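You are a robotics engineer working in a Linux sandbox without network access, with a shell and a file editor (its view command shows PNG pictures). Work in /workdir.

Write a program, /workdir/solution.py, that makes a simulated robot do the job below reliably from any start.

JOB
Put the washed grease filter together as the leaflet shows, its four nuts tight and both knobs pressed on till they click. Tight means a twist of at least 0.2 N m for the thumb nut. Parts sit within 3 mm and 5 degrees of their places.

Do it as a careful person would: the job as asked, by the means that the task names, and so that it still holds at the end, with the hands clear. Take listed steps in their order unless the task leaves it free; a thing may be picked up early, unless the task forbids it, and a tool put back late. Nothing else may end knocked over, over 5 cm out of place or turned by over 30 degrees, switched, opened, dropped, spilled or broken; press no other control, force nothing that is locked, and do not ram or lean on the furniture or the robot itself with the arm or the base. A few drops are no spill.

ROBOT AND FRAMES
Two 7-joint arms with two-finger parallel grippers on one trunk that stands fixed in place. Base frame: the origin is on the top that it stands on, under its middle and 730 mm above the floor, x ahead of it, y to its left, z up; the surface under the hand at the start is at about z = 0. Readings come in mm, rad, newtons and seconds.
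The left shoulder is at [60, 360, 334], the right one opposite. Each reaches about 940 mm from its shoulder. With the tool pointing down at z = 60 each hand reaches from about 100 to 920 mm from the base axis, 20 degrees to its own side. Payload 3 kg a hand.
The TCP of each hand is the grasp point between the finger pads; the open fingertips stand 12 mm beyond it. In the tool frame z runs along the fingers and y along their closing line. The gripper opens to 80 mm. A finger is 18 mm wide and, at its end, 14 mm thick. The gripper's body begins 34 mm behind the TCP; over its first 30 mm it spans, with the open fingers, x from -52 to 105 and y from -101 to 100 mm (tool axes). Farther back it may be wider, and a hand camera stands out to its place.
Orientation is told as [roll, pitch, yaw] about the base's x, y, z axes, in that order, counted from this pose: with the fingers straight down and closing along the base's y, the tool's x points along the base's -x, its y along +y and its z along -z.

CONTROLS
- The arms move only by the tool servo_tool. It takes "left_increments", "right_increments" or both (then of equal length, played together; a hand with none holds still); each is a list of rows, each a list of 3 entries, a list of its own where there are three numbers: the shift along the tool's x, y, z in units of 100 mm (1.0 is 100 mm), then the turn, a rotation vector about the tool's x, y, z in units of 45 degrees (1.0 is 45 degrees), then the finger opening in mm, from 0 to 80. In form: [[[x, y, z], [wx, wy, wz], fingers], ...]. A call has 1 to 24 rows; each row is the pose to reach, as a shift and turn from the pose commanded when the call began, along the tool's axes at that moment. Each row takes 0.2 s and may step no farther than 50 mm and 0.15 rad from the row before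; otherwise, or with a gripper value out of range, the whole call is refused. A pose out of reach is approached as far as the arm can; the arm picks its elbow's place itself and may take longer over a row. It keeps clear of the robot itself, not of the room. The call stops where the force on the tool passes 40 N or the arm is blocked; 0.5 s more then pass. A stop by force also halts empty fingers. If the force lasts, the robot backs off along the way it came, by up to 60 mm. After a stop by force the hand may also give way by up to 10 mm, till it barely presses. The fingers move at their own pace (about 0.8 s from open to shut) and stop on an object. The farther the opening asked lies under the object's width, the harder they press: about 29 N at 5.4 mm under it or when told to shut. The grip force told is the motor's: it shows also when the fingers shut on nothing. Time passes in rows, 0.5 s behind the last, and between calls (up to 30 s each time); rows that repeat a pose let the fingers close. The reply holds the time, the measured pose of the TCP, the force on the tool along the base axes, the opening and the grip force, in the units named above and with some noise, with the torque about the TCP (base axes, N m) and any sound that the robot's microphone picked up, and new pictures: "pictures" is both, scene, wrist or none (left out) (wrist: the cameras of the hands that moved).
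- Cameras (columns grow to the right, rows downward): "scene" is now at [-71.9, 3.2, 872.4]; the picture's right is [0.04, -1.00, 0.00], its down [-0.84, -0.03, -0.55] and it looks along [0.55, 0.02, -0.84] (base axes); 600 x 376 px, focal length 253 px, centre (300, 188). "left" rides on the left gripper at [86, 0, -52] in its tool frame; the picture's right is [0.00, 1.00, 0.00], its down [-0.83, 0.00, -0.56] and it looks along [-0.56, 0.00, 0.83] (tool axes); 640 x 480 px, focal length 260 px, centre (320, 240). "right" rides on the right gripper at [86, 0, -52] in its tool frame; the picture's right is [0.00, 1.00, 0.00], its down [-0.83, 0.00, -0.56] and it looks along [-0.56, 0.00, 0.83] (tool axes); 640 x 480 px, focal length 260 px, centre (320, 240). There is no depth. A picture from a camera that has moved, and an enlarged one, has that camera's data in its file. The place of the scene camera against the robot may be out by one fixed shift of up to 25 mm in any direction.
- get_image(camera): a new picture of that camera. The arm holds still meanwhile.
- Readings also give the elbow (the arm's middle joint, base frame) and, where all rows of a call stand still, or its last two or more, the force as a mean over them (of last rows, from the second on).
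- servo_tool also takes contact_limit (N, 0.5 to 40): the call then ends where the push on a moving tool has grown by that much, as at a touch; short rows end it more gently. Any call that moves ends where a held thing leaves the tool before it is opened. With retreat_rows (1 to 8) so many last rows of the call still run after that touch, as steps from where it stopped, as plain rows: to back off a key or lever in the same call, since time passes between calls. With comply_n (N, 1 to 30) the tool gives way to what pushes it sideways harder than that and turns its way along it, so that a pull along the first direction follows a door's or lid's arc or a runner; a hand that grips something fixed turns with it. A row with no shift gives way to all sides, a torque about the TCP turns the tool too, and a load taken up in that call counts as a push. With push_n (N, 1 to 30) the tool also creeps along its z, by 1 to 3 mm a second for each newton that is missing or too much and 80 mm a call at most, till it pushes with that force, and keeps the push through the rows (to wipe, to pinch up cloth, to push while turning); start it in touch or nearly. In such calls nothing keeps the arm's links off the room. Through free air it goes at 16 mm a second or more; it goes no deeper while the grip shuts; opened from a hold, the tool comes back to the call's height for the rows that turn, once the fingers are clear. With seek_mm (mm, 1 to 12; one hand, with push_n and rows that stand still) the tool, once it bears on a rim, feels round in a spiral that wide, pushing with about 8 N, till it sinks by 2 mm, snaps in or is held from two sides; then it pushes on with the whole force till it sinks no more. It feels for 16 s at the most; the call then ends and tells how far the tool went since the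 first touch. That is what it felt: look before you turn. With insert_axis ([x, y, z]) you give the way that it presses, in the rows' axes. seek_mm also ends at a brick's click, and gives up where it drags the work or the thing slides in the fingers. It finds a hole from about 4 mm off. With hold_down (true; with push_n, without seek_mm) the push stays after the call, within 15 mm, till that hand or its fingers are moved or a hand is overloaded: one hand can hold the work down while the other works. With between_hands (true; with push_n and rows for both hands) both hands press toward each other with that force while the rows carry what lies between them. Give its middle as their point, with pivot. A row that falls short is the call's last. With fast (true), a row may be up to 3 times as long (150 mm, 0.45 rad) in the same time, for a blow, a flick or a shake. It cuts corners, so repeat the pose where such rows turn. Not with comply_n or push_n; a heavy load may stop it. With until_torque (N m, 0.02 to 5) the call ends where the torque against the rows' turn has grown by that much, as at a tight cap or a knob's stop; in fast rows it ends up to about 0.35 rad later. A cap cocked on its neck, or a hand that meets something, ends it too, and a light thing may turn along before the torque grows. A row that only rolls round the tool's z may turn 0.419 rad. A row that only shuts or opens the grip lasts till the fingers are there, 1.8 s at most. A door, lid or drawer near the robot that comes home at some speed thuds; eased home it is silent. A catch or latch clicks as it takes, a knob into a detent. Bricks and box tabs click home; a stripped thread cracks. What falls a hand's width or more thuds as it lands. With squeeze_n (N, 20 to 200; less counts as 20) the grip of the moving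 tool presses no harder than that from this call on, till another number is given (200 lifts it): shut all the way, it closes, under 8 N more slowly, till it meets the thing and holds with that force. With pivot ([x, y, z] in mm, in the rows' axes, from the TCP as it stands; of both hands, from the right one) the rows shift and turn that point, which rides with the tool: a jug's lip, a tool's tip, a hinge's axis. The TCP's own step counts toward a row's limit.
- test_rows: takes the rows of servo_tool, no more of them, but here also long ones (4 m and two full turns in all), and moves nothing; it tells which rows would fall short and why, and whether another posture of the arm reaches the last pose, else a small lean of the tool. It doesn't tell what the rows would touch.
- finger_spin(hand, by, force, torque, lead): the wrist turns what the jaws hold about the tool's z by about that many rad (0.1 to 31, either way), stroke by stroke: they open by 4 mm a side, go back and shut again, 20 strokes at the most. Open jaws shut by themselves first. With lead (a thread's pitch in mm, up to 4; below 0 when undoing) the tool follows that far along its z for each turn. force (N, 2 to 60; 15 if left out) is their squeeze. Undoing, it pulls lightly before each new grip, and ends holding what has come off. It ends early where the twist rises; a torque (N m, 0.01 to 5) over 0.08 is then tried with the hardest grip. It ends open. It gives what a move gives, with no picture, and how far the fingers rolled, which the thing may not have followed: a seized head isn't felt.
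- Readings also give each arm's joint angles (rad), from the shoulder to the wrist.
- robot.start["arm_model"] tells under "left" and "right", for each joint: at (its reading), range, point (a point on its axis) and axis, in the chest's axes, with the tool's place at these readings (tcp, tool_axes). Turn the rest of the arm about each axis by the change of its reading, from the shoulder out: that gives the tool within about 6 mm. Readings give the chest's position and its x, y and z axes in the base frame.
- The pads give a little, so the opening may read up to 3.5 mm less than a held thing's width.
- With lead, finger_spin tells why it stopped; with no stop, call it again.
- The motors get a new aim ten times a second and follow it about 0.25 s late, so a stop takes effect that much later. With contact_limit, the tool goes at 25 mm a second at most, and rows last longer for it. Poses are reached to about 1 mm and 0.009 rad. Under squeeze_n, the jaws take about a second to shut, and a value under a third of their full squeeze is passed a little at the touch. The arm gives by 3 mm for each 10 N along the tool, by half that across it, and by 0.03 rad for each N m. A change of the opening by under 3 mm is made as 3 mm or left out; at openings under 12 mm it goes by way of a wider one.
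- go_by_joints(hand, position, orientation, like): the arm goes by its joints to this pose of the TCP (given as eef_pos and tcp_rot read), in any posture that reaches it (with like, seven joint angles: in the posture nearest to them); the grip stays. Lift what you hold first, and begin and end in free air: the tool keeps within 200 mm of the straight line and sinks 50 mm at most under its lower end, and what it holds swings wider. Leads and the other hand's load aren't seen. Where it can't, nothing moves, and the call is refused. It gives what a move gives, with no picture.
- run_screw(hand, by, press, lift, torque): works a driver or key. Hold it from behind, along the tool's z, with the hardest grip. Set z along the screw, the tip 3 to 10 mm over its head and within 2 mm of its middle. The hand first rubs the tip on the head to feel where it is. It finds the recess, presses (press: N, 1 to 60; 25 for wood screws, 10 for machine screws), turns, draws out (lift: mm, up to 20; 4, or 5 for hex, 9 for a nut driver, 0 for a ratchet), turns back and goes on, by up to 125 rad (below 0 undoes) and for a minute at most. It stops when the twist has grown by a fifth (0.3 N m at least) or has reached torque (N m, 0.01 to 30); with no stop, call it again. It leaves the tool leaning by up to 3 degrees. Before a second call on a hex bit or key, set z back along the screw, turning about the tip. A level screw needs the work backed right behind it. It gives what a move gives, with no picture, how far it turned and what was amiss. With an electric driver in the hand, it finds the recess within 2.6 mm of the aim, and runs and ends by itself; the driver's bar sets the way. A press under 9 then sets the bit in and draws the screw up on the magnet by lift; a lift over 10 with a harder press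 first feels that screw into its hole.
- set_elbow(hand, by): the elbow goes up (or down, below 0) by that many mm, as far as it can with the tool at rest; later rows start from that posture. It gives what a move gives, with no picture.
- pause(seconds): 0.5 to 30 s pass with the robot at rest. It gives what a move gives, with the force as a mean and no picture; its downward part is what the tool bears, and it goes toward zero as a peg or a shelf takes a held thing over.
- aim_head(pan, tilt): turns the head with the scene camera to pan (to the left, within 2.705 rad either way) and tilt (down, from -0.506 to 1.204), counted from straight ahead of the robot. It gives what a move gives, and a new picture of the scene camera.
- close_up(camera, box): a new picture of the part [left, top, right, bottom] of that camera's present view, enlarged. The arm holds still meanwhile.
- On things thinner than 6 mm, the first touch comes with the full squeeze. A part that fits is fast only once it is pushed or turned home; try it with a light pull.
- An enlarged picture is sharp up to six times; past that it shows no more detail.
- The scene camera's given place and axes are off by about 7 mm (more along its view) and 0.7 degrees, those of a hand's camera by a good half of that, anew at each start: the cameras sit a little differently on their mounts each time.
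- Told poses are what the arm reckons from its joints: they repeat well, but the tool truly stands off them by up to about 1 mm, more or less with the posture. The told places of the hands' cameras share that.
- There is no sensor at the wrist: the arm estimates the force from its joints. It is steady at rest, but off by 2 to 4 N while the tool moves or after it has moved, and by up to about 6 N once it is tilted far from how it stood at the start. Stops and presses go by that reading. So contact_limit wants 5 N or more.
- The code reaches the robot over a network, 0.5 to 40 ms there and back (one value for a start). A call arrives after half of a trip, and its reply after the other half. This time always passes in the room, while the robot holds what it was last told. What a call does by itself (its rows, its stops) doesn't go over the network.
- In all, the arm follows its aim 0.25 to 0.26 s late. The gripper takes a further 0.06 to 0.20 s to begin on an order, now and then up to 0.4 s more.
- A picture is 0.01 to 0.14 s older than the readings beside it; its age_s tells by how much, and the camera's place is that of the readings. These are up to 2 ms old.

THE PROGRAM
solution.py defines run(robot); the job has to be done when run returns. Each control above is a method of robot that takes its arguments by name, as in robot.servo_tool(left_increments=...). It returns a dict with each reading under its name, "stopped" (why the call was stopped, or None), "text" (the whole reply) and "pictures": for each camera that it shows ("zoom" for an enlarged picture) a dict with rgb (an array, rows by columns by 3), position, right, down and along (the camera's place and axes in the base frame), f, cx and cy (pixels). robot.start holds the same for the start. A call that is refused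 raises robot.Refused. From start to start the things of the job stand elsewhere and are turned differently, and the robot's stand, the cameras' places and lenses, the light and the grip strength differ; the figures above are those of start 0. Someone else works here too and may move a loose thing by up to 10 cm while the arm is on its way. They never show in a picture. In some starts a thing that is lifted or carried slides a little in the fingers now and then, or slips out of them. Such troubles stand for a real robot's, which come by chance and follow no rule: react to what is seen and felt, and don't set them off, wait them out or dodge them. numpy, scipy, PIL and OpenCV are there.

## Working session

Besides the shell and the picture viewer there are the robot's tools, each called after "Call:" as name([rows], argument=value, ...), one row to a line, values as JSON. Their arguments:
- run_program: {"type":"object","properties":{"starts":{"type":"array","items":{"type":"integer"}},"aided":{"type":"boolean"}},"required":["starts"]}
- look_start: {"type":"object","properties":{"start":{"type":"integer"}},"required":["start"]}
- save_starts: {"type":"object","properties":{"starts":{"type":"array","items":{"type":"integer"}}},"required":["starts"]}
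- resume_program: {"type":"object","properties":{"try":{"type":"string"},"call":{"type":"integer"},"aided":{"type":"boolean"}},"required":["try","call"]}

Start 0 reads:
time_s: 0.0
left_eef_pos: [558.2, 215.7, 288.0]
left_tcp_rot: [0.0, -0.002, 0.001]
left_wrist_force: [0.0, 0.0, 0.0]
left_torque: [0.0, 0.0, 0.0]
left_finger_gap: 79.9
left_grasp_force: 0.1
left_joint angles: [0.195, -0.037, 0.086, 2.234, 0.003, 0.942, 0.281]
left_elbow: [128.0, 339.2, 652.9]
right_eef_pos: [484.0, -210.0, 332.0]
right_tcp_rot: [0.0, 0.0, 0.0]
right_wrist_force: [0.0, 0.0, 0.0]
right_torque: [0.0, 0.0, 0.0]
right_finger_gap: 79.9
right_grasp_force: 0.1
right_joint angles: [0.173, -0.295, 0.157, 2.388, 0.052, 1.047, 0.297]
right_elbow: [44.0, -350.1, 660.2]
chest position: [0.2, 0.1, 334.0]
chest axes: [[1.0, 0.0, 0.0], [0.0, 1.0, 0.0], [0.0, 0.0, 1.0]]
head pan, tilt: [0.037, 0.993]
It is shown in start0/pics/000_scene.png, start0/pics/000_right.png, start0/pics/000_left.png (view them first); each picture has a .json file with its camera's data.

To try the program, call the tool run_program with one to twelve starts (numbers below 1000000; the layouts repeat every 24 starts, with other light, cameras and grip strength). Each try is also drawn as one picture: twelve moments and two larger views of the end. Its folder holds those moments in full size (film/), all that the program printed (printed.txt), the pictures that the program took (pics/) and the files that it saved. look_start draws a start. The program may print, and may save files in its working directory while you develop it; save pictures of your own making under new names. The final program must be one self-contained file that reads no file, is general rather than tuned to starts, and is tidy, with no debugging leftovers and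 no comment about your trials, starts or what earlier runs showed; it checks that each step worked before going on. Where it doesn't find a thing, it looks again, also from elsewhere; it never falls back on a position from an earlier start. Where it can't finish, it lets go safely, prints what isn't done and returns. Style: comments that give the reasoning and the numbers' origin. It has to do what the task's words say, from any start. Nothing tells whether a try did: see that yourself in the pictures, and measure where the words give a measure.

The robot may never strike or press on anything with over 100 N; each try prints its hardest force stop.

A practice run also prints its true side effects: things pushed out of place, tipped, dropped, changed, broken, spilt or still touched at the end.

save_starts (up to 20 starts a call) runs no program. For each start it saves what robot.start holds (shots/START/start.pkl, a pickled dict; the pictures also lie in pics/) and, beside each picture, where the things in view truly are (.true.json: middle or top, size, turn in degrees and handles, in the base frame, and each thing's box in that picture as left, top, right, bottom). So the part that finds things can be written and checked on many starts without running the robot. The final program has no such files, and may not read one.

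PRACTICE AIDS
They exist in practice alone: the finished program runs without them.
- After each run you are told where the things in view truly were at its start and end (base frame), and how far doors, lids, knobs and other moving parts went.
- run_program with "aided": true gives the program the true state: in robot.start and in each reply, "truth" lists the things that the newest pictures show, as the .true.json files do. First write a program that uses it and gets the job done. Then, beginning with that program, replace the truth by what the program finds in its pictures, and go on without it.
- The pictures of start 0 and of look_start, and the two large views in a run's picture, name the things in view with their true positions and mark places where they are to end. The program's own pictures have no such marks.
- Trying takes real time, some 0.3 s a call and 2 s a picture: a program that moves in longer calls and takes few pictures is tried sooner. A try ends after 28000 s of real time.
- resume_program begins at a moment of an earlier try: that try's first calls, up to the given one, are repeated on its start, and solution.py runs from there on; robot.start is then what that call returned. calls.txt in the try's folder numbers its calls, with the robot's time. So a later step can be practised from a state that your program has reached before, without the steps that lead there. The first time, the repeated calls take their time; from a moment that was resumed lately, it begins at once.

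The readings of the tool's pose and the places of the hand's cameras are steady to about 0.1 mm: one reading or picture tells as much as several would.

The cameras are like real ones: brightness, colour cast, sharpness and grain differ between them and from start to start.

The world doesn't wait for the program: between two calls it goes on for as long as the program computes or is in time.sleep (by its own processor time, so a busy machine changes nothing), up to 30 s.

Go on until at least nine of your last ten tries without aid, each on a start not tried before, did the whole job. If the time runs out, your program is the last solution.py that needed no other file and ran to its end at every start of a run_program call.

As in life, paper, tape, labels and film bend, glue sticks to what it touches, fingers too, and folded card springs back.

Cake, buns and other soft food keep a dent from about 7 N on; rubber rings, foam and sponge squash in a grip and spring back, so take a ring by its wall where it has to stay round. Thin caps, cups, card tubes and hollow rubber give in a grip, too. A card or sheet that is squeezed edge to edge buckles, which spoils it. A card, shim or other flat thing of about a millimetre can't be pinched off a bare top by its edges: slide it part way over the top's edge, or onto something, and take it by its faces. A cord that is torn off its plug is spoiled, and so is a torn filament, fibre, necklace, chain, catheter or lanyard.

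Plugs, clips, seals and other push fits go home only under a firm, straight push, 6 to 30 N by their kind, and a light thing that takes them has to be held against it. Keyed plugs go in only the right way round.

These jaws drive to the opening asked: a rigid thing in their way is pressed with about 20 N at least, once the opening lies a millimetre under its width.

```bash
cd /workdir; ls -laR . | head -50; for f in start0/pics/*.json; do echo $f; cat $f; echo; done; nproc; free -g; python3 -V; pip list 2>/dev/null
```

```text
.:
total 16
drwxr-xr-x  4 agent agent 4096 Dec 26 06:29 .
drwxr-xr-x 22 root  root  4096 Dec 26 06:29 ..
drwxr-xr-x  2 agent agent 4096 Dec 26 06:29 pics
drwxr-xr-x  3 agent agent 4096 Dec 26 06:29 start0

./pics:
total 8
drwxr-xr-x 2 agent agent 4096 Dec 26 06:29 .
drwxr-xr-x 4 agent agent 4096 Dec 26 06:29 ..

./start0:
total 12
drwxr-xr-x 3 agent agent 4096 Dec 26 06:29 .
drwxr-xr-x 4 agent agent 4096 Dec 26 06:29 ..
drwxr-xr-x 2 agent agent 4096 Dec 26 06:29 pics

./start0/pics:
total 1096
drwxr-xr-x 2 agent agent   4096 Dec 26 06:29 .
drwxr-xr-x 3 agent agent   4096 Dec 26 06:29 ..
-rw-r--r-- 1 agent agent    190 Jan  1  1970 000_left.json
-rw-r--r-- 1 agent agent 338756 Jan  1  1970 000_left.png
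-rw-r--r-- 1 agent agent    194 Jan  1  1970 000_right.json
-rw-r--r-- 1 agent agent 463281 Jan  1  1970 000_right.png
-rw-r--r-- 1 agent agent    192 Jan  1  1970 000_scene.json
-rw-r--r-- 1 agent agent 293373 Jan  1  1970 000_scene.png
start0/pics/000_left.json
{"position": [471.7, 215.7, 339.4], "right": [-0.0019, 1.0, -0.0013], "down": [0.8259, 0.0023, 0.5638], "along": [0.5638, 0.0, -0.8259], "f": 260.5, "cx": 320.0, "cy": 240.0, "age_s": 0.044}
start0/pics/000_right.json
{"position": [397.8, -209.8, 384.0], "right": [-0.0011, 1.0, -0.001], "down": [0.8269, 0.0015, 0.5622], "along": [0.5622, -0.0003, -0.8269], "f": 260.5, "cx": 320.0, "cy": 240.0, "age_s": 0.016}
start0/pics/000_scene.json
{"position": [-71.9, 3.2, 872.4], "right": [0.0359, -0.9994, 0.0], "down": [-0.8373, -0.0301, -0.546], "along": [0.5456, 0.0196, -0.8378], "f": 252.6, "cx": 300.0, "cy": 188.0, "age_s": 0.048}
2
               total        used        free      shared  buff/cache   available
Mem:               3           0           3           0           0           3
Swap:              0           0           0
Python 3.13.15
```

View /workdir/start0/pics/000_scene.png

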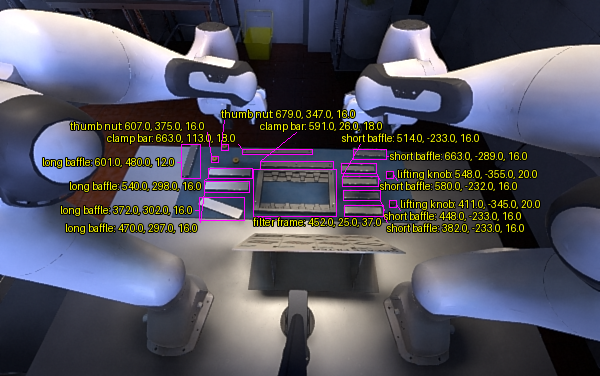

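View /workdir/start0/pics/000_left.png

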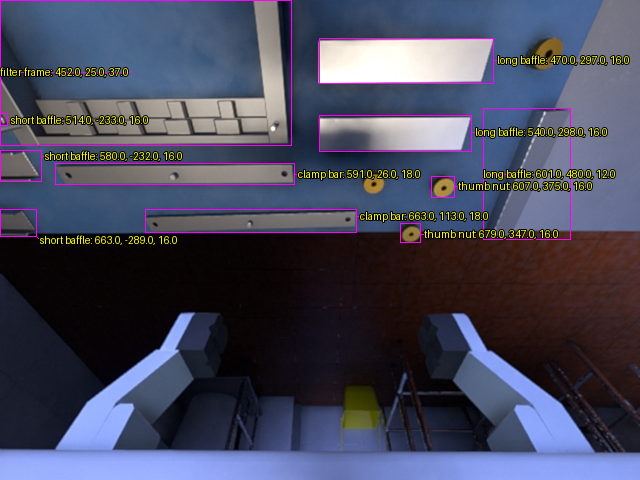

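View /workdir/start0/pics/000_right.png

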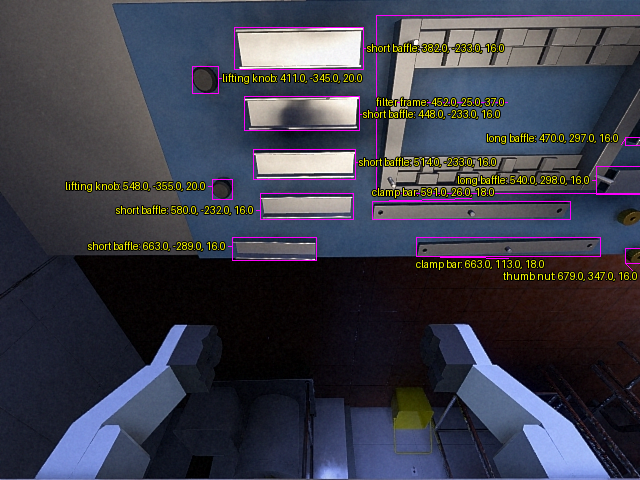

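Call:
save_starts(starts=[0,1,2,3,4,5,6,7,8,9,10,11])

```text
shots/0: start.pkl, pics/000_scene.true.json, pics/000_right.true.json, pics/000_left.true.json
shots/1: start.pkl, pics/000_scene.true.json, pics/000_right.true.json, pics/000_left.true.json
shots/2: start.pkl, pics/000_scene.true.json, pics/000_right.true.json, pics/000_left.true.json
shots/3: start.pkl, pics/000_scene.true.json, pics/000_right.true.json, pics/000_left.true.json
shots/4: start.pkl, pics/000_scene.true.json, pics/000_right.true.json, pics/000_left.true.json
shots/5: start.pkl, pics/000_scene.true.json, pics/000_right.true.json, pics/000_left.true.json
shots/6: start.pkl, pics/000_scene.true.json, pics/000_right.true.json, pics/000_left.true.json
shots/7: start.pkl, pics/000_scene.true.json, pics/000_right.true.json, pics/000_left.true.json
shots/8: start.pkl, pics/000_scene.true.json, pics/000_right.true.json, pics/000_left.true.json
shots/9: start.pkl, pics/000_scene.true.json, pics/000_right.true.json, pics/000_left.true.json
shots/10: start.pkl, pics/000_scene.true.json, pics/000_right.true.json, pics/000_left.true.json
shots/11: start.pkl, pics/000_scene.true.json, pics/000_right.true.json, pics/000_left.true.json
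```

Call:
look_start(start=1)

```text
time_s: 0.0
left_eef_pos: [568.5, 304.5, 257.5]
left_tcp_rot: [0.0, -0.002, 0.0]
left_wrist_force: [0.0, 0.0, 0.0]
left_torque: [0.0, 0.0, 0.0]
left_finger_gap: 80.1
left_grasp_force: 0.0
left_joint angles: [0.065, -0.016, 0.044, 2.293, 0.002, 0.862, 0.106]
left_elbow: [137.0, 350.8, 651.1]
right_eef_pos: [481.5, -187.4, 303.3]
right_tcp_rot: [0.0, 0.0, 0.0]
right_wrist_force: [0.0, 0.0, 0.0]
right_torque: [0.0, 0.0, 0.0]
right_finger_gap: 80.1
right_grasp_force: 0.0
right_joint angles: [1.096, -0.311, -0.681, 2.41, -0.232, 0.99, 0.569]
right_elbow: [89.9, -415.0, 654.9]
chest position: [-0.1, 0.0, 333.9]
chest axes: [[1.0, -0.0002, 0.0], [0.0002, 1.0, 0.0], [0.0, 0.0, 1.0]]
head pan, tilt: [-0.042, 1.014]
pictures: runs/002_start1/pics/000_scene.png, runs/002_start1/pics/000_right.png, runs/002_start1/pics/000_left.png
```

```bash
cd /workdir; ls shots/0 shots/0/pics; cat shots/0/pics/*.true.json; python3 -c "
import pickle
s=pickle.load(open('shots/0/start.pkl','rb'))
for k,v in s.items():
    if k!='pictures': print(k,':',v)
print({k:{a:(b.shape if hasattr(b,'shape') else b) for a,b in v.items()} for k,v in s['pictures'].items()})
import numpy,scipy,cv2,PIL
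print(numpy.__version__,scipy.__version__,cv2.__version__,PIL.__version__)
"
```

```text
shots/0:
pics
start.pkl

shots/0/pics:
000_left.json
000_left.png
000_left.true.json
000_right.json
000_right.png
000_right.true.json
000_scene.json
000_scene.png
000_scene.true.json
{"time_s": 0.0, "things": [{"name": "filter frame", "centre": [452.0, 25.0, 37.0], "size": [304.0, 190.0, 58.0], "yaw": 90.0, "tilt": 0, "foot_top_z": [8.0, 66.0], "box": [0, 0, 291, 145]}, {"name": "short baffle", "centre": [663.0, -289.0, 16.0], "size": [36.0, 140.0, 16.0], "yaw": -2.0, "tilt": 0, "foot_top_z": [8.0, 24.0], "box": [0, 209, 36, 236]}, {"name": "short baffle", "centre": [580.0, -232.0, 16.0], "size": [36.0, 140.0, 16.0], "yaw": -180.0, "tilt": 0, "foot_top_z": [8.0, 24.0], "box": [0, 150, 41, 181]}, {"name": "short baffle", "centre": [514.0, -233.0, 16.0], "size": [36.0, 140.0, 16.0], "yaw": -180.0, "tilt": 0, "foot_top_z": [8.0, 24.0], "box": [0, 113, 7, 125]}, {"name": "short baffle", "centre": [448.0, -233.0, 16.0], "size": [36.0, 140.0, 16.0], "yaw": -180.0, "tilt": 0, "foot_top_z": [8.0, 24.0]}, {"name": "short baffle", "centre": [382.0, -233.0, 16.0], "size": [36.0, 140.0, 16.0], "yaw": -180.0, "tilt": 0, "foot_top_z": [8.0, 24.0]}, {"name": "long baffle", "centre": [601.0, 480.0, 12.0], "size": [36.0, 170.0, 16.0], "yaw": -89.0, "tilt": 14, "foot_top_z": [0.0, 24.0], "box": [483, 108, 570, 239]}, {"name": "long baffle", "centre": [540.0, 298.0, 16.0], "size": [36.0, 170.0, 16.0], "yaw": -180.0, "tilt": 0, "foot_top_z": [8.0, 24.0], "box": [319, 115, 471, 151]}, {"name": "long baffle", "centre": [470.0, 297.0, 16.0], "size": [36.0, 170.0, 16.0], "yaw": -180.0, "tilt": 0, "foot_top_z": [8.0, 24.0], "box": [319, 38, 493, 83]}, {"name": "long baffle", "centre": [372.0, 302.0, 16.0],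 "size": [36.0, 170.0, 16.0], "yaw": 161.0, "tilt": 0, "foot_top_z": [8.0, 24.0]}, {"name": "clamp bar", "centre": [663.0, 113.0, 18.0], "size": [304.0, 24.0, 19.0], "yaw": -88.0, "tilt": 0, "foot_top_z": [8.0, 27.0], "box": [145, 209, 356, 232]}, {"name": "clamp bar", "centre": [591.0, 26.0, 18.0], "size": [304.0, 24.0, 19.0], "yaw": 90.0, "tilt": 0, "foot_top_z": [8.0, 27.0], "box": [55, 163, 294, 184]}, {"name": "lifting knob", "centre": [411.0, -345.0, 20.0], "size": [27.0, 27.0, 24.0], "yaw": -18.0, "tilt": 0, "foot_top_z": [8.0, 32.0]}, {"name": "lifting knob", "centre": [548.0, -355.0, 20.0], "size": [27.0, 27.0, 24.0], "yaw": 1.0, "tilt": 0, "foot_top_z": [8.0, 32.0]}, {"name": "thumb nut", "centre": [607.0, 375.0, 16.0], "size": [25.0, 25.0, 16.0], "yaw": -173.0, "tilt": 0, "foot_top_z": [8.0, 24.0], "box": [431, 176, 454, 197]}, {"name": "thumb nut", "centre": [679.0, 347.0, 16.0], "size": [25.0, 25.0, 16.0], "yaw": -130.0, "tilt": 0, "foot_top_z": [8.0, 24.0], "box": [400, 223, 420, 242]}]}{"time_s": 0.0, "things": [{"name": "filter frame", "centre": [452.0, 25.0, 37.0], "size": [304.0, 190.0, 58.0], "yaw": 90.0, "tilt": 0, "foot_top_z": [8.0, 66.0], "box": [376, 15, 640, 193]}, {"name": "short baffle", "centre": [663.0, -289.0, 16.0], "size": [36.0, 140.0, 16.0], "yaw": -2.0, "tilt": 0, "foot_top_z": [8.0, 24.0], "box": [232, 237, 316, 260]}, {"name": "short baffle", "centre": [580.0, -232.0, 16.0], "size": [36.0, 140.0, 16.0], "yaw": -180.0, "tilt": 0, "foot_top_z": [8.0, 24.0], "box": [260, 193, 353, 219]}, {"name": "short baffle", "centre": [514.0, -233.0, 16.0], "size": [36.0, 140.0, 16.0], "yaw": -180.0, "tilt": 0, "foot_top_z": [8.0, 24.0], "box": [253, 149, 355, 179]}, {"name": "short baffle", "centre": [448.0, -233.0, 16.0], "size": [36.0, 140.0, 16.0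], "yaw": -180.0, "tilt": 0, "foot_top_z": [8.0, 24.0], "box": [244, 96, 359, 130]}, {"name": "short baffle", "centre": [382.0, -233.0, 16.0], "size": [36.0, 140.0, 16.0], "yaw": -180.0, "tilt": 0, "foot_top_z": [8.0, 24.0], "box": [234, 27, 363, 69]}, {"name": "long baffle", "centre": [601.0, 480.0, 12.0], "size": [36.0, 170.0, 16.0], "yaw": -89.0, "tilt": 14, "foot_top_z": [0.0, 24.0]}, {"name": "long baffle", "centre": [540.0, 298.0, 16.0], "size": [36.0, 170.0, 16.0], "yaw": -180.0, "tilt": 0, "foot_top_z": [8.0, 24.0], "box": [596, 166, 640, 194]}, {"name": "long baffle", "centre": [470.0, 297.0, 16.0], "size": [36.0, 170.0, 16.0], "yaw": -180.0, "tilt": 0, "foot_top_z": [8.0, 24.0], "box": [625, 137, 640, 145]}, {"name": "long baffle", "centre": [372.0, 302.0, 16.0], "size": [36.0, 170.0, 16.0], "yaw": 161.0, "tilt": 0, "foot_top_z": [8.0, 24.0]}, {"name": "clamp bar", "centre": [663.0, 113.0, 18.0], "size": [304.0, 24.0, 19.0], "yaw": -88.0, "tilt": 0, "foot_top_z": [8.0, 27.0], "box": [416, 237, 600, 256]}, {"name": "clamp bar", "centre": [591.0, 26.0, 18.0], "size": [304.0, 24.0, 19.0], "yaw": 90.0, "tilt": 0, "foot_top_z": [8.0, 27.0], "box": [372, 201, 570, 219]}, {"name": "lifting knob", "centre": [411.0, -345.0, 20.0], "size": [27.0, 27.0, 24.0], "yaw": -18.0, "tilt": 0, "foot_top_z": [8.0, 32.0], "box": [192, 66, 218, 93]}, {"name": "lifting knob", "centre": [548.0, -355.0, 20.0], "size": [27.0, 27.0, 24.0], "yaw": 1.0, "tilt": 0, "foot_top_z": [8.0, 32.0], "box": [212, 179, 232, 199]}, {"name": "thumb nut", "centre": [607.0, 375.0, 16.0], "size": [25.0, 25.0, 16.0], "yaw": -173.0, "tilt": 0, "foot_top_z": [8.0, 24.0]}, {"name": "thumb nut", "centre": [679.0, 347.0, 16.0], "size": [25.0, 25.0, 16.0], "yaw": -130.0, "tilt": 0, "foot_top_z": [8.0, 24.0], "box":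 [625, 248, 640, 263]}]}{"time_s": 0.0, "things": [{"name": "filter frame", "centre": [452.0, 25.0, 37.0], "size": [304.0, 190.0, 58.0], "yaw": 90.0, "tilt": 0, "foot_top_z": [8.0, 66.0], "box": [253, 169, 336, 216]}, {"name": "short baffle", "centre": [663.0, -289.0, 16.0], "size": [36.0, 140.0, 16.0], "yaw": -2.0, "tilt": 0, "foot_top_z": [8.0, 24.0], "box": [353, 149, 386, 159]}, {"name": "short baffle", "centre": [580.0, -232.0, 16.0], "size": [36.0, 140.0, 16.0], "yaw": -180.0, "tilt": 0, "foot_top_z": [8.0, 24.0], "box": [341, 163, 376, 173]}, {"name": "short baffle", "centre": [514.0, -233.0, 16.0], "size": [36.0, 140.0, 16.0], "yaw": -180.0, "tilt": 0, "foot_top_z": [8.0, 24.0], "box": [342, 176, 378, 186]}, {"name": "short baffle", "centre": [448.0, -233.0, 16.0], "size": [36.0, 140.0, 16.0], "yaw": -180.0, "tilt": 0, "foot_top_z": [8.0, 24.0], "box": [343, 190, 380, 200]}, {"name": "short baffle", "centre": [382.0, -233.0, 16.0], "size": [36.0, 140.0, 16.0], "yaw": -180.0, "tilt": 0, "foot_top_z": [8.0, 24.0], "box": [344, 205, 383, 216]}, {"name": "long baffle", "centre": [601.0, 480.0, 12.0], "size": [36.0, 170.0, 16.0], "yaw": -89.0, "tilt": 14, "foot_top_z": [0.0, 24.0], "box": [181, 144, 200, 178]}, {"name": "long baffle", "centre": [540.0, 298.0, 16.0], "size": [36.0, 170.0, 16.0], "yaw": -180.0, "tilt": 0, "foot_top_z": [8.0, 24.0], "box": [208, 168, 252, 178]}, {"name": "long baffle", "centre": [470.0, 297.0, 16.0], "size": [36.0, 170.0, 16.0], "yaw": -180.0, "tilt": 0, "foot_top_z": [8.0, 24.0], "box": [204, 181, 249, 192]}, {"name": "long baffle", "centre": [372.0, 302.0, 16.0], "size": [36.0, 170.0, 16.0], "yaw": 161.0, "tilt": 0, "foot_top_z": [8.0, 24.0], "box": [199, 197, 244, 220]}, {"name": "clamp bar", "centre": [663.0, 113.0, 18.0], "size": [304.0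, 24.0, 19.0], "yaw": -88.0, "tilt": 0, "foot_top_z": [8.0, 27.0], "box": [242, 149, 312, 154]}, {"name": "clamp bar", "centre": [591.0, 26.0, 18.0], "size": [304.0, 24.0, 19.0], "yaw": 90.0, "tilt": 0, "foot_top_z": [8.0, 27.0], "box": [260, 161, 333, 169]}, {"name": "lifting knob", "centre": [411.0, -345.0, 20.0], "size": [27.0, 27.0, 24.0], "yaw": -18.0, "tilt": 0, "foot_top_z": [8.0, 32.0], "box": [389, 200, 396, 207]}, {"name": "lifting knob", "centre": [548.0, -355.0, 20.0], "size": [27.0, 27.0, 24.0], "yaw": 1.0, "tilt": 0, "foot_top_z": [8.0, 32.0], "box": [386, 171, 393, 178]}, {"name": "thumb nut", "centre": [607.0, 375.0, 16.0], "size": [25.0, 25.0, 16.0], "yaw": -173.0, "tilt": 0, "foot_top_z": [8.0, 24.0], "box": [211, 156, 218, 162]}, {"name": "thumb nut", "centre": [679.0, 347.0, 16.0], "size": [25.0, 25.0, 16.0], "yaw": -130.0, "tilt": 0, "foot_top_z": [8.0, 24.0], "box": [221, 144, 228, 150]}]}stopped : None
text : time_s: 0.0
left_eef_pos: [558.2, 215.7, 288.0]
left_tcp_rot: [0.0, -0.002, 0.001]
left_wrist_force: [0.0, 0.0, 0.0]
left_torque: [0.0, 0.0, 0.0]
left_finger_gap: 79.9
left_grasp_force: 0.1
left_joint angles: [0.195, -0.037, 0.086, 2.234, 0.003, 0.942, 0.281]
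left_elbow: [128.0, 339.2, 652.9]
right_eef_pos: [484.0, -210.0, 332.0]
right_tcp_rot: [0.0, 0.0, 0.0]
right_wrist_force: [0.0, 0.0, 0.0]
right_torque: [0.0, 0.0, 0.0]
right_finger_gap: 79.9
right_grasp_force: 0.1
right_joint angles: [0.173, -0.295, 0.157, 2.388, 0.052, 1.047, 0.297]
right_elbow: [44.0, -350.1, 660.2]
chest position: [0.2, 0.1, 334.0]
chest axes: [[1.0, 0.0, 0.0], [0.0, 1.0, 0.0], [0.0, 0.0, 1.0]]
head pan, tilt: [0.037, 0.993]
time_s : 0.0
left_eef_pos : [558.2, 215.7, 288.0]
left_tcp_rot : [0.0, -0.002, 0.001]
left_wrist_force : [0.0, 0.0, 0.0]
left_torque : [0.0, 0.0, 0.0]
left_finger_gap : 79.9
left_grasp_force : 0.1
left_joint angles : [0.195, -0.037, 0.086, 2.234, 0.003, 0.942, 0.281]
left_elbow : [128.0, 339.2, 652.9]
right_eef_pos : [484.0, -210.0, 332.0]
right_tcp_rot : [0.0, 0.0, 0.0]
right_wrist_force : [0.0, 0.0, 0.0]
right_torque : [0.0, 0.0, 0.0]
right_finger_gap : 79.9
right_grasp_force : 0.1
right_joint angles : [0.173, -0.295, 0.157, 2.388, 0.052, 1.047, 0.297]
right_elbow : [44.0, -350.1, 660.2]
chest position : [0.2, 0.1, 334.0]
chest axes : [[1.0, 0.0, 0.0], [0.0, 1.0, 0.0], [0.0, 0.0, 1.0]]
head pan, tilt : [0.037, 0.993]
arm_model : {'left': {'at': [0.19583, -0.037, 0.0857, 2.23385, 0.00401, 0.94318, 0.28013], 'range': [[-2.86234, 2.86234], [-1.72788, 1.72788], [-2.86234, 2.86234], [0.10472, 3.03687], [-2.86234, 2.86234], [-0.57596, 3.12414], [-3.64774, 2.07694]], 'point': [[60.0, 360.0, 0.0], [60.0, 360.0, 0.0], [48.5, 362.3, 315.8], [127.7, 339.4, 318.9], [473.2, 240.0, 160.7], [473.2, 240.0, 160.7], [557.9, 215.7, 53.8]], 'axis': [[0.0, 0.0, -1.0], [0.1946, 0.9809, 0.0], [0.0363, -0.0072, -0.9993], [0.2778, 0.9606, 0.0032], [-0.7789, 0.2233, 0.586], [0.2756, 0.9613, -0.0001], [-0.0013, 0.0005, 1.0]], 'slides': [False, False, False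, False, False, False, False], 'tcp': [558.1, 215.6, -46.2], 'tool_axes': [[-1.0, -0.001, -0.0013], [-0.001, 1.0, -0.0005], [0.0013, -0.0005, -1.0]]}, 'right': {'at': [0.17314, -0.29531, 0.15778, 2.38813, 0.05306, 1.04632, 0.2974], 'range': [[-2.86234, 2.86234], [-1.72788, 1.72788], [-2.86234, 2.86234], [0.10472, 3.03687], [-2.86234, 2.86234], [-0.57596, 3.12414], [-3.64774, 2.07694]], 'point': [[60.0, -360.0, 0.0], [60.0, -360.0, 0.0], [-30.6, -375.8, 302.4], [43.9, -349.7, 326.1], [399.8, -235.9, 205.0], [399.8, -235.9, 205.0], [483.9, -210.1, 97.9]], 'axis': [[0.0, 0.0, 1.0], [-0.1723, 0.985, 0.0], [-0.2867, -0.0501, 0.9567], [-0.3182, 0.9469, -0.0457], [0.8274, 0.2538, -0.501], [-0.2932, 0.9561, 0.0001], [-0.0004, 0.0, -1.0]], 'slides': [False, False, False, False, False, False, False], 'tcp': [483.9, -210.1, -2.1], 'tool_axes': [[-1.0, -0.0002, 0.0004], [-0.0002, 1.0, 0.0], [-0.0004, 0.0, -1.0]]}}
{'scene': {'position': (3,), 'right': (3,), 'down': (3,), 'along': (3,), 'f': 252.6, 'cx': 300.0, 'cy': 188.0, 'age_s': 0.048, 'rgb': (376, 600, 3)}, 'right': {'position': (3,), 'right': (3,), 'down': (3,), 'along': (3,), 'f': 260.5, 'cx': 320.0, 'cy': 240.0, 'age_s': 0.016, 'rgb': (480, 640, 3)}, 'left': {'position': (3,), 'right': (3,), 'down': (3,), 'along': (3,), 'f': 260.5, 'cx': 320.0, 'cy': 240.0, 'age_s': 0.044, 'rgb': (480, 640, 3)}}
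2.3.5 1.16.1 4.12.0 12.3.0
```

View /workdir/runs/002_start1/pics/000_scene.png

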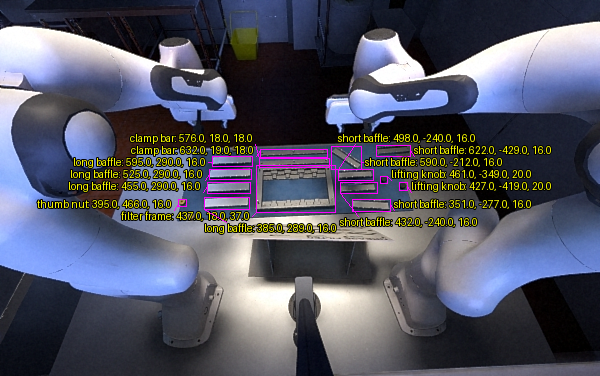

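```bash
cd /workdir; cat > solution.py <<'E'
import numpy as np
def run(robot):
    r=robot.close_up(camera="scene",box=[235,220,415,265])
    r=robot.close_up(camera="scene",box=[235,220,325,265])
    r=robot.close_up(camera="scene",box=[320,220,410,265])
    r=robot.close_up(camera="scene",box=[245,160,345,222])
    r=robot.close_up(camera="scene",box=[170,135,420,225])
    r=robot.close_up(camera="right",box=[370,0,640,200])
    r=robot.close_up(camera="right",box=[180,10,380,160])
    r=robot.close_up(camera="left",box=[140,80,310,240])
    r=robot.close_up(camera="left",box=[350,100,580,260])
    print(r['text'])
    print({k:{a:(b.shape if hasattr(b,'shape') and b.ndim>1 else b) for a,b in v.items()} for k,v in r['pictures'].items()})
E
python3 - <<'E'
import json,glob
for s in range(12):
    print('start',s)
    seen={}
    for f in glob.glob(f'shots/{s}/pics/*.true.json'):
        for t in json.load(open(f))['things']:
            seen[(t['name'],tuple(t['centre']))]=t
    for k,t in sorted(seen.items()):
        print('  ',t['name'],t['centre'],t['size'],t['yaw'],t['tilt'],t['foot_top_z'])
E
```

```text
start 0
   clamp bar [591.0, 26.0, 18.0] [304.0, 24.0, 19.0] 90.0 0 [8.0, 27.0]
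   clamp bar [663.0, 113.0, 18.0] [304.0, 24.0, 19.0] -88.0 0 [8.0, 27.0]
   filter frame [452.0, 25.0, 37.0] [304.0, 190.0, 58.0] 90.0 0 [8.0, 66.0]
   lifting knob [411.0, -345.0, 20.0] [27.0, 27.0, 24.0] -18.0 0 [8.0, 32.0]
   lifting knob [548.0, -355.0, 20.0] [27.0, 27.0, 24.0] 1.0 0 [8.0, 32.0]
   long baffle [372.0, 302.0, 16.0] [36.0, 170.0, 16.0] 161.0 0 [8.0, 24.0]
   long baffle [470.0, 297.0, 16.0] [36.0, 170.0, 16.0] -180.0 0 [8.0, 24.0]
   long baffle [540.0, 298.0, 16.0] [36.0, 170.0, 16.0] -180.0 0 [8.0, 24.0]
   long baffle [601.0, 480.0, 12.0] [36.0, 170.0, 16.0] -89.0 14 [0.0, 24.0]
   short baffle [382.0, -233.0, 16.0] [36.0, 140.0, 16.0] -180.0 0 [8.0, 24.0]
   short baffle [448.0, -233.0, 16.0] [36.0, 140.0, 16.0] -180.0 0 [8.0, 24.0]
   short baffle [514.0, -233.0, 16.0] [36.0, 140.0, 16.0] -180.0 0 [8.0, 24.0]
   short baffle [580.0, -232.0, 16.0] [36.0, 140.0, 16.0] -180.0 0 [8.0, 24.0]
   short baffle [663.0, -289.0, 16.0] [36.0, 140.0, 16.0] -2.0 0 [8.0, 24.0]
   thumb nut [607.0, 375.0, 16.0] [25.0, 25.0, 16.0] -173.0 0 [8.0, 24.0]
   thumb nut [679.0, 347.0, 16.0] [25.0, 25.0, 16.0] -130.0 0 [8.0, 24.0]
start 1
   clamp bar [576.0, 18.0, 18.0] [304.0, 24.0, 19.0] 90.0 0 [8.0, 27.0]
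   clamp bar [632.0, 19.0, 18.0] [304.0, 24.0, 19.0] 90.0 0 [8.0, 27.0]
   filter frame [437.0, 18.0, 37.0] [304.0, 190.0, 58.0] 90.0 0 [8.0, 66.0]
   lifting knob [427.0, -419.0, 20.0] [27.0, 27.0, 24.0] -34.0 0 [8.0, 32.0]
   lifting knob [461.0, -349.0, 20.0] [27.0, 27.0, 24.0] -44.0 0 [8.0, 32.0]
   long baffle [385.0, 289.0, 16.0] [36.0, 170.0, 16.0] -180.0 0 [8.0, 24.0]
   long baffle [455.0, 290.0, 16.0] [36.0, 170.0, 16.0] -180.0 0 [8.0, 24.0]
   long baffle [525.0, 290.0, 16.0] [36.0, 170.0, 16.0] -180.0 0 [8.0, 24.0]
   long baffle [595.0, 290.0, 16.0] [36.0, 170.0, 16.0] -180.0 0 [8.0, 24.0]
   short baffle [351.0, -277.0, 16.0] [36.0, 140.0, 16.0] 174.0 0 [8.0, 24.0]
   short baffle [432.0, -240.0, 16.0] [36.0, 140.0, 16.0] -180.0 0 [8.0, 24.0]
   short baffle [498.0, -240.0, 16.0] [36.0, 140.0, 16.0] -180.0 0 [8.0, 24.0]
   short baffle [590.0, -212.0, 16.0] [36.0, 140.0, 16.0] 135.0 0 [8.0, 24.0]
   short baffle [622.0, -429.0, 16.0] [36.0, 140.0, 16.0] 3.0 0 [8.0, 24.0]
   thumb nut [395.0, 466.0, 16.0] [25.0, 25.0, 16.0] 117.0 0 [8.0, 24.0]
   thumb nut [659.0, 286.0, 16.0] [25.0, 25.0, 16.0] -155.0 0 [8.0, 24.0]
start 2
   clamp bar [579.0, 10.0, 18.0] [304.0, 24.0, 19.0] 90.0 0 [8.0, 27.0]
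   clamp bar [635.0, 10.0, 18.0] [304.0, 24.0, 19.0] 90.0 0 [8.0, 27.0]
   filter frame [440.0, 10.0, 37.0] [304.0, 190.0, 58.0] 90.0 0 [8.0, 66.0]
   lifting knob [350.0, -354.0, 20.0] [27.0, 27.0, 24.0] -174.0 0 [8.0, 32.0]
   lifting knob [413.0, -348.0, 20.0] [27.0, 27.0, 24.0] -152.0 0 [8.0, 32.0]
   long baffle [349.0, 373.0, 16.0] [36.0, 170.0, 16.0] 139.0 0 [8.0, 24.0]
   long baffle [460.0, 282.0, 16.0] [36.0, 170.0, 16.0] 180.0 0 [8.0, 24.0]
   long baffle [530.0, 282.0, 16.0] [36.0, 170.0, 16.0] 180.0 0 [8.0, 24.0]
   long baffle [600.0, 282.0, 16.0] [36.0, 170.0, 16.0] 180.0 0 [8.0, 24.0]
   short baffle [368.0, -248.0, 16.0] [36.0, 140.0, 16.0] 180.0 0 [8.0, 24.0]
   short baffle [434.0, -248.0, 16.0] [36.0, 140.0, 16.0] 180.0 0 [8.0, 24.0]
   short baffle [500.0, -248.0, 16.0] [36.0, 140.0, 16.0] -180.0 0 [8.0, 24.0]
   short baffle [580.0, -407.0, 16.0] [36.0, 140.0, 16.0] -120.0 0 [8.0, 24.0]
   short baffle [632.0, -248.0, 16.0] [36.0, 140.0, 16.0] 180.0 0 [8.0, 24.0]
   thumb nut [458.0, 459.0, 16.0] [25.0, 25.0, 16.0] 101.0 0 [8.0, 24.0]
   thumb nut [579.0, 402.0, 16.0] [25.0, 25.0, 16.0] 144.0 0 [8.0, 24.0]
start 3
   clamp bar [638.0, -153.0, 18.0] [304.0, 24.0, 19.0] 90.0 0 [8.0, 27.0]
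   clamp bar [694.0, -153.0, 18.0] [304.0, 24.0, 19.0] 90.0 0 [8.0, 27.0]
   filter frame [499.0, -154.0, 37.0] [304.0, 190.0, 58.0] 90.0 0 [8.0, 66.0]
   lifting knob [435.0, -575.0, 20.0] [27.0, 27.0, 24.0] -126.0 0 [8.0, 32.0]
   lifting knob [670.0, -532.0, 20.0] [27.0, 27.0, 24.0] 63.0 0 [8.0, 32.0]
   long baffle [412.0, 127.0, 16.0] [36.0, 170.0, 16.0] 173.0 0 [8.0, 24.0]
   long baffle [517.0, 118.0, 16.0] [36.0, 170.0, 16.0] -180.0 0 [8.0, 24.0]
   long baffle [587.0, 119.0, 16.0] [36.0, 170.0, 16.0] -180.0 0 [8.0, 24.0]
   long baffle [657.0, 119.0, 16.0] [36.0, 170.0, 16.0] -180.0 0 [8.0, 24.0]
   short baffle [429.0, -413.0, 16.0] [36.0, 140.0, 16.0] -180.0 0 [8.0, 24.0]
   short baffle [495.0, -412.0, 16.0] [36.0, 140.0, 16.0] -180.0 0 [8.0, 24.0]
   short baffle [534.0, -573.0, 16.0] [36.0, 140.0, 16.0] 1.0 0 [8.0, 24.0]
   short baffle [627.0, -411.0, 16.0] [36.0, 140.0, 16.0] -180.0 0 [8.0, 24.0]
   short baffle [693.0, -411.0, 16.0] [36.0, 140.0, 16.0] -180.0 0 [8.0, 24.0]
   thumb nut [367.0, 280.0, 13.0] [25.0, 25.0, 16.0] 4.0 90 [0.0, 25.0]
   thumb nut [707.0, 266.0, 16.0] [25.0, 25.0, 16.0] -163.0 0 [8.0, 24.0]
start 4
   clamp bar [629.0, -140.0, 18.0] [304.0, 24.0, 19.0] 90.0 0 [8.0, 27.0]
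   clamp bar [685.0, -140.0, 18.0] [304.0, 24.0, 19.0] 90.0 0 [8.0, 27.0]
   filter frame [490.0, -140.0, 37.0] [304.0, 190.0, 58.0] 90.0 0 [8.0, 66.0]
   lifting knob [518.0, -549.0, 20.0] [27.0, 27.0, 24.0] 155.0 0 [8.0, 32.0]
   lifting knob [709.0, -396.0, 20.0] [27.0, 27.0, 24.0] 57.0 0 [8.0, 32.0]
   long baffle [440.0, 132.0, 16.0] [36.0, 170.0, 16.0] 180.0 0 [8.0, 24.0]
   long baffle [510.0, 132.0, 16.0] [36.0, 170.0, 16.0] 180.0 0 [8.0, 24.0]
   long baffle [580.0, 195.0, 16.0] [36.0, 170.0, 16.0] 12.0 0 [8.0, 24.0]
   long baffle [650.0, 132.0, 16.0] [36.0, 170.0, 16.0] 180.0 0 [8.0, 24.0]
   short baffle [391.0, -504.0, 16.0] [36.0, 140.0, 16.0] 42.0 0 [8.0, 24.0]
   short baffle [484.0, -398.0, 16.0] [36.0, 140.0, 16.0] 180.0 0 [8.0, 24.0]
   short baffle [550.0, -398.0, 16.0] [36.0, 140.0, 16.0] 180.0 0 [8.0, 24.0]
   short baffle [616.0, -398.0, 16.0] [36.0, 140.0, 16.0] 180.0 0 [8.0, 24.0]
   short baffle [692.0, -538.0, 16.0] [36.0, 140.0, 16.0] 176.0 0 [8.0, 24.0]
   thumb nut [654.0, 253.0, 16.0] [25.0, 25.0, 16.0] 178.0 0 [8.0, 24.0]
   thumb nut [709.0, 146.0, 16.0] [25.0, 25.0, 16.0] -118.0 0 [8.0, 24.0]
start 5
   clamp bar [584.0, 29.0, 18.0] [304.0, 24.0, 19.0] 90.0 0 [8.0, 27.0]
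   clamp bar [640.0, 29.0, 18.0] [304.0, 24.0, 19.0] 90.0 0 [8.0, 27.0]
   filter frame [445.0, 29.0, 37.0] [304.0, 190.0, 58.0] 90.0 0 [8.0, 66.0]
   lifting knob [486.0, -399.0, 20.0] [27.0, 27.0, 24.0] -170.0 0 [8.0, 32.0]
   lifting knob [647.0, -373.0, 20.0] [27.0, 27.0, 24.0] -100.0 0 [8.0, 32.0]
   long baffle [396.0, 302.0, 16.0] [36.0, 170.0, 16.0] 180.0 0 [8.0, 24.0]
   long baffle [466.0, 301.0, 16.0] [36.0, 170.0, 16.0] 180.0 0 [8.0, 24.0]
   long baffle [536.0, 301.0, 16.0] [36.0, 170.0, 16.0] 180.0 0 [8.0, 24.0]
   long baffle [606.0, 301.0, 16.0] [36.0, 170.0, 16.0] 180.0 0 [8.0, 24.0]
   short baffle [357.0, -382.0, 16.0] [36.0, 140.0, 16.0] -45.0 0 [8.0, 24.0]
   short baffle [439.0, -229.0, 16.0] [36.0, 140.0, 16.0] 180.0 0 [8.0, 24.0]
   short baffle [505.0, -229.0, 16.0] [36.0, 140.0, 16.0] 180.0 0 [8.0, 24.0]
   short baffle [571.0, -229.0, 16.0] [36.0, 140.0, 16.0] 180.0 0 [8.0, 24.0]
   short baffle [637.0, -229.0, 16.0] [36.0, 140.0, 16.0] 180.0 0 [8.0, 24.0]
   thumb nut [495.0, 434.0, 16.0] [25.0, 25.0, 16.0] -177.0 0 [8.0, 24.0]
   thumb nut [666.0, 380.0, 16.0] [25.0, 25.0, 16.0] 15.0 0 [8.0, 24.0]
start 6
   clamp bar [588.0, 4.0, 18.0] [304.0, 24.0, 19.0] 90.0 0 [8.0, 27.0]
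   clamp bar [644.0, 4.0, 18.0] [304.0, 24.0, 19.0] 90.0 0 [8.0, 27.0]
   filter frame [449.0, 3.0, 37.0] [304.0, 190.0, 58.0] 90.0 0 [8.0, 66.0]
   lifting knob [374.0, -223.0, 20.0] [27.0, 27.0, 24.0] -84.0 0 [8.0, 32.0]
   lifting knob [491.0, -439.0, 20.0] [27.0, 27.0, 24.0] -84.0 0 [8.0, 32.0]
   long baffle [370.0, 470.0, 15.0] [36.0, 170.0, 16.0] 74.0 10 [0.0, 30.0]
   long baffle [398.0, 275.0, 16.0] [36.0, 170.0, 16.0] -180.0 0 [8.0, 24.0]
   long baffle [538.0, 275.0, 16.0] [36.0, 170.0, 16.0] -180.0 0 [8.0, 24.0]
   long baffle [608.0, 276.0, 16.0] [36.0, 170.0, 16.0] -180.0 0 [8.0, 24.0]
   short baffle [343.0, -347.0, 16.0] [36.0, 140.0, 16.0] -133.0 0 [8.0, 24.0]
   short baffle [510.0, -255.0, 16.0] [36.0, 140.0, 16.0] -180.0 0 [8.0, 24.0]
   short baffle [576.0, -255.0, 16.0] [36.0, 140.0, 16.0] -180.0 0 [8.0, 24.0]
   short baffle [605.0, -435.0, 16.0] [36.0, 140.0, 16.0] -123.0 0 [8.0, 24.0]
   short baffle [642.0, -254.0, 16.0] [36.0, 140.0, 16.0] -180.0 0 [8.0, 24.0]
   thumb nut [350.0, 377.0, 16.0] [25.0, 25.0, 16.0] 5.0 0 [8.0, 24.0]
   thumb nut [483.0, 222.0, 16.0] [25.0, 25.0, 16.0] 86.0 0 [8.0, 24.0]
start 7
   clamp bar [584.0, 23.0, 18.0] [304.0, 24.0, 19.0] 90.0 0 [8.0, 27.0]
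   clamp bar [640.0, 23.0, 18.0] [304.0, 24.0, 19.0] 90.0 0 [8.0, 27.0]
   filter frame [445.0, 22.0, 37.0] [304.0, 190.0, 58.0] 90.0 0 [8.0, 66.0]
   lifting knob [415.0, -381.0, 20.0] [27.0, 27.0, 24.0] -150.0 0 [8.0, 32.0]
   lifting knob [636.0, -341.0, 20.0] [27.0, 27.0, 24.0] -107.0 0 [8.0, 32.0]
   long baffle [339.0, 478.0, 16.0] [36.0, 170.0, 16.0] -133.0 5 [0.0, 31.0]
   long baffle [535.0, 295.0, 16.0] [36.0, 170.0, 16.0] -180.0 0 [8.0, 24.0]
   long baffle [605.0, 295.0, 16.0] [36.0, 170.0, 16.0] -180.0 0 [8.0, 24.0]
   long baffle [656.0, 477.0, 16.0] [36.0, 170.0, 16.0] -175.0 0 [8.0, 24.0]
   short baffle [364.0, -272.0, 16.0] [36.0, 140.0, 16.0] -178.0 0 [8.0, 24.0]
   short baffle [505.0, -236.0, 16.0] [36.0, 140.0, 16.0] -180.0 0 [8.0, 24.0]
   short baffle [571.0, -235.0, 16.0] [36.0, 140.0, 16.0] -180.0 0 [8.0, 24.0]
   short baffle [595.0, -441.0, 15.0] [36.0, 140.0, 16.0] 105.0 12 [0.0, 31.0]
   short baffle [637.0, -235.0, 16.0] [36.0, 140.0, 16.0] -180.0 0 [8.0, 24.0]
   thumb nut [487.0, 349.0, 16.0] [25.0, 25.0, 16.0] 24.0 0 [8.0, 24.0]
   thumb nut [663.0, 311.0, 16.0] [25.0, 25.0, 16.0] 47.0 0 [8.0, 24.0]
start 8
   clamp bar [574.0, -87.0, 18.0] [304.0, 24.0, 19.0] 90.0 0 [8.0, 27.0]
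   clamp bar [630.0, -87.0, 18.0] [304.0, 24.0, 19.0] 90.0 0 [8.0, 27.0]
   filter frame [435.0, -87.0, 37.0] [304.0, 190.0, 58.0] 90.0 0 [8.0, 66.0]
   lifting knob [266.0, -386.0, 12.0] [27.0, 27.0, 24.0] 167.0 180 [0.0, 24.0]
   lifting knob [388.0, -488.0, 20.0] [27.0, 27.0, 24.0] -37.0 0 [8.0, 32.0]
   long baffle [384.0, 184.0, 16.0] [36.0, 170.0, 16.0] -180.0 0 [8.0, 24.0]
   long baffle [454.0, 185.0, 16.0] [36.0, 170.0, 16.0] -180.0 0 [8.0, 24.0]
   long baffle [524.0, 185.0, 16.0] [36.0, 170.0, 16.0] -180.0 0 [8.0, 24.0]
   long baffle [594.0, 185.0, 16.0] [36.0, 170.0, 16.0] -180.0 0 [8.0, 24.0]
   short baffle [364.0, -346.0, 16.0] [36.0, 140.0, 16.0] -180.0 0 [8.0, 24.0]
   short baffle [430.0, -345.0, 16.0] [36.0, 140.0, 16.0] -180.0 0 [8.0, 24.0]
   short baffle [531.0, -359.0, 16.0] [36.0, 140.0, 16.0] -177.0 0 [8.0, 24.0]
   short baffle [577.0, -516.0, 16.0] [36.0, 140.0, 16.0] -171.0 0 [8.0, 24.0]
   short baffle [628.0, -345.0, 16.0] [36.0, 140.0, 16.0] -180.0 0 [8.0, 24.0]
   thumb nut [514.0, 388.0, 13.0] [25.0, 25.0, 16.0] -175.0 90 [-5.0, 30.0]
   thumb nut [677.0, 199.0, 12.0] [25.0, 25.0, 16.0] -5.0 51 [-3.0, 27.0]
start 9
   clamp bar [589.0, 48.0, 18.0] [304.0, 24.0, 19.0] 92.0 0 [8.0, 27.0]
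   clamp bar [644.0, 39.0, 18.0] [304.0, 24.0, 19.0] 90.0 0 [8.0, 27.0]
   filter frame [449.0, 40.0, 37.0] [304.0, 190.0, 58.0] 90.0 0 [8.0, 66.0]
   lifting knob [495.0, -408.0, 20.0] [27.0, 27.0, 24.0] 5.0 0 [8.0, 32.0]
   lifting knob [625.0, -359.0, 20.0] [27.0, 27.0, 24.0] 101.0 0 [8.0, 32.0]
   long baffle [344.0, 479.0, 12.0] [36.0, 170.0, 16.0] 3.0 14 [0.0, 24.0]
   long baffle [376.0, 348.0, 16.0] [36.0, 170.0, 16.0] 100.0 0 [8.0, 24.0]
   long baffle [540.0, 311.0, 16.0] [36.0, 170.0, 16.0] 180.0 0 [8.0, 24.0]
   long baffle [610.0, 311.0, 16.0] [36.0, 170.0, 16.0] 180.0 0 [8.0, 24.0]
   short baffle [378.0, -210.0, 16.0] [36.0, 140.0, 16.0] 32.0 0 [8.0, 24.0]
   short baffle [380.0, -365.0, 16.0] [36.0, 140.0, 16.0] 169.0 0 [8.0, 24.0]
   short baffle [508.0, -219.0, 16.0] [36.0, 140.0, 16.0] 180.0 0 [8.0, 24.0]
   short baffle [574.0, -219.0, 16.0] [36.0, 140.0, 16.0] 180.0 0 [8.0, 24.0]
   short baffle [640.0, -219.0, 16.0] [36.0, 140.0, 16.0] 180.0 0 [8.0, 24.0]
   thumb nut [428.0, 437.0, 16.0] [25.0, 25.0, 16.0] -138.0 0 [8.0, 24.0]
   thumb nut [669.0, 230.0, 16.0] [25.0, 25.0, 16.0] -27.0 0 [8.0, 24.0]
start 10
   clamp bar [570.0, 13.0, 18.0] [304.0, 24.0, 19.0] 90.0 0 [8.0, 27.0]
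   clamp bar [626.0, 13.0, 18.0] [304.0, 24.0, 19.0] 90.0 0 [8.0, 27.0]
   filter frame [431.0, 13.0, 37.0] [304.0, 190.0, 58.0] 90.0 0 [8.0, 66.0]
   lifting knob [520.0, -504.0, 12.0] [27.0, 27.0, 24.0] -135.0 180 [0.0, 24.0]
   lifting knob [613.0, -408.0, 20.0] [27.0, 27.0, 24.0] -77.0 0 [8.0, 32.0]
   long baffle [382.0, 285.0, 16.0] [36.0, 170.0, 16.0] 180.0 0 [8.0, 24.0]
   long baffle [452.0, 285.0, 16.0] [36.0, 170.0, 16.0] 180.0 0 [8.0, 24.0]
   long baffle [516.0, 327.0, 16.0] [36.0, 170.0, 16.0] 176.0 0 [8.0, 24.0]
   long baffle [592.0, 285.0, 16.0] [36.0, 170.0, 16.0] 180.0 0 [8.0, 24.0]
   short baffle [361.0, -358.0, 16.0] [36.0, 140.0, 16.0] -88.0 0 [8.0, 24.0]
   short baffle [386.0, -440.0, 16.0] [36.0, 140.0, 16.0] -98.0 0 [8.0, 24.0]
   short baffle [557.0, -245.0, 16.0] [36.0, 140.0, 16.0] 180.0 0 [8.0, 24.0]
   short baffle [583.0, -351.0, 16.0] [36.0, 140.0, 16.0] -89.0 0 [8.0, 24.0]
   short baffle [623.0, -245.0, 16.0] [36.0, 140.0, 16.0] 180.0 0 [8.0, 24.0]
   thumb nut [652.0, 429.0, 16.0] [25.0, 25.0, 16.0] -22.0 0 [8.0, 24.0]
   thumb nut [681.0, 232.0, 13.0] [25.0, 25.0, 16.0] 92.0 90 [-5.0, 30.0]
start 11
   clamp bar [585.0, 15.0, 18.0] [304.0, 24.0, 19.0] 91.0 0 [8.0, 27.0]
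   clamp bar [641.0, 16.0, 18.0] [304.0, 24.0, 19.0] 91.0 0 [8.0, 27.0]
   filter frame [446.0, 13.0, 37.0] [304.0, 190.0, 58.0] 91.0 0 [8.0, 66.0]
   lifting knob [620.0, -442.0, 20.0] [27.0, 27.0, 24.0] -24.0 0 [8.0, 32.0]
   lifting knob [655.0, -392.0, 20.0] [27.0, 27.0, 24.0] 64.0 0 [8.0, 32.0]
   long baffle [333.0, 304.0, 12.0] [36.0, 170.0, 16.0] -175.0 14 [0.0, 24.0]
   long baffle [374.0, 476.0, 12.0] [36.0, 170.0, 16.0] -88.0 14 [0.0, 24.0]
   long baffle [521.0, 312.0, 16.0] [36.0, 170.0, 16.0] 169.0 0 [8.0, 24.0]
   long baffle [602.0, 288.0, 16.0] [36.0, 170.0, 16.0] -179.0 0 [8.0, 24.0]
   short baffle [332.0, -315.0, 16.0] [36.0, 140.0, 16.0] -50.0 7 [0.0, 31.0]
   short baffle [444.0, -245.0, 16.0] [36.0, 140.0, 16.0] -179.0 0 [8.0, 24.0]
   short baffle [510.0, -244.0, 16.0] [36.0, 140.0, 16.0] -179.0 0 [8.0, 24.0]
   short baffle [583.0, -330.0, 16.0] [36.0, 140.0, 16.0] 2.0 0 [8.0, 24.0]
   short baffle [649.0, -285.0, 16.0] [36.0, 140.0, 16.0] -7.0 0 [8.0, 24.0]
   thumb nut [411.0, 384.0, 16.0] [25.0, 25.0, 16.0] -22.0 0 [8.0, 24.0]
   thumb nut [653.0, 316.0, 16.0] [25.0, 25.0, 16.0] -77.0 0 [8.0, 24.0]
```

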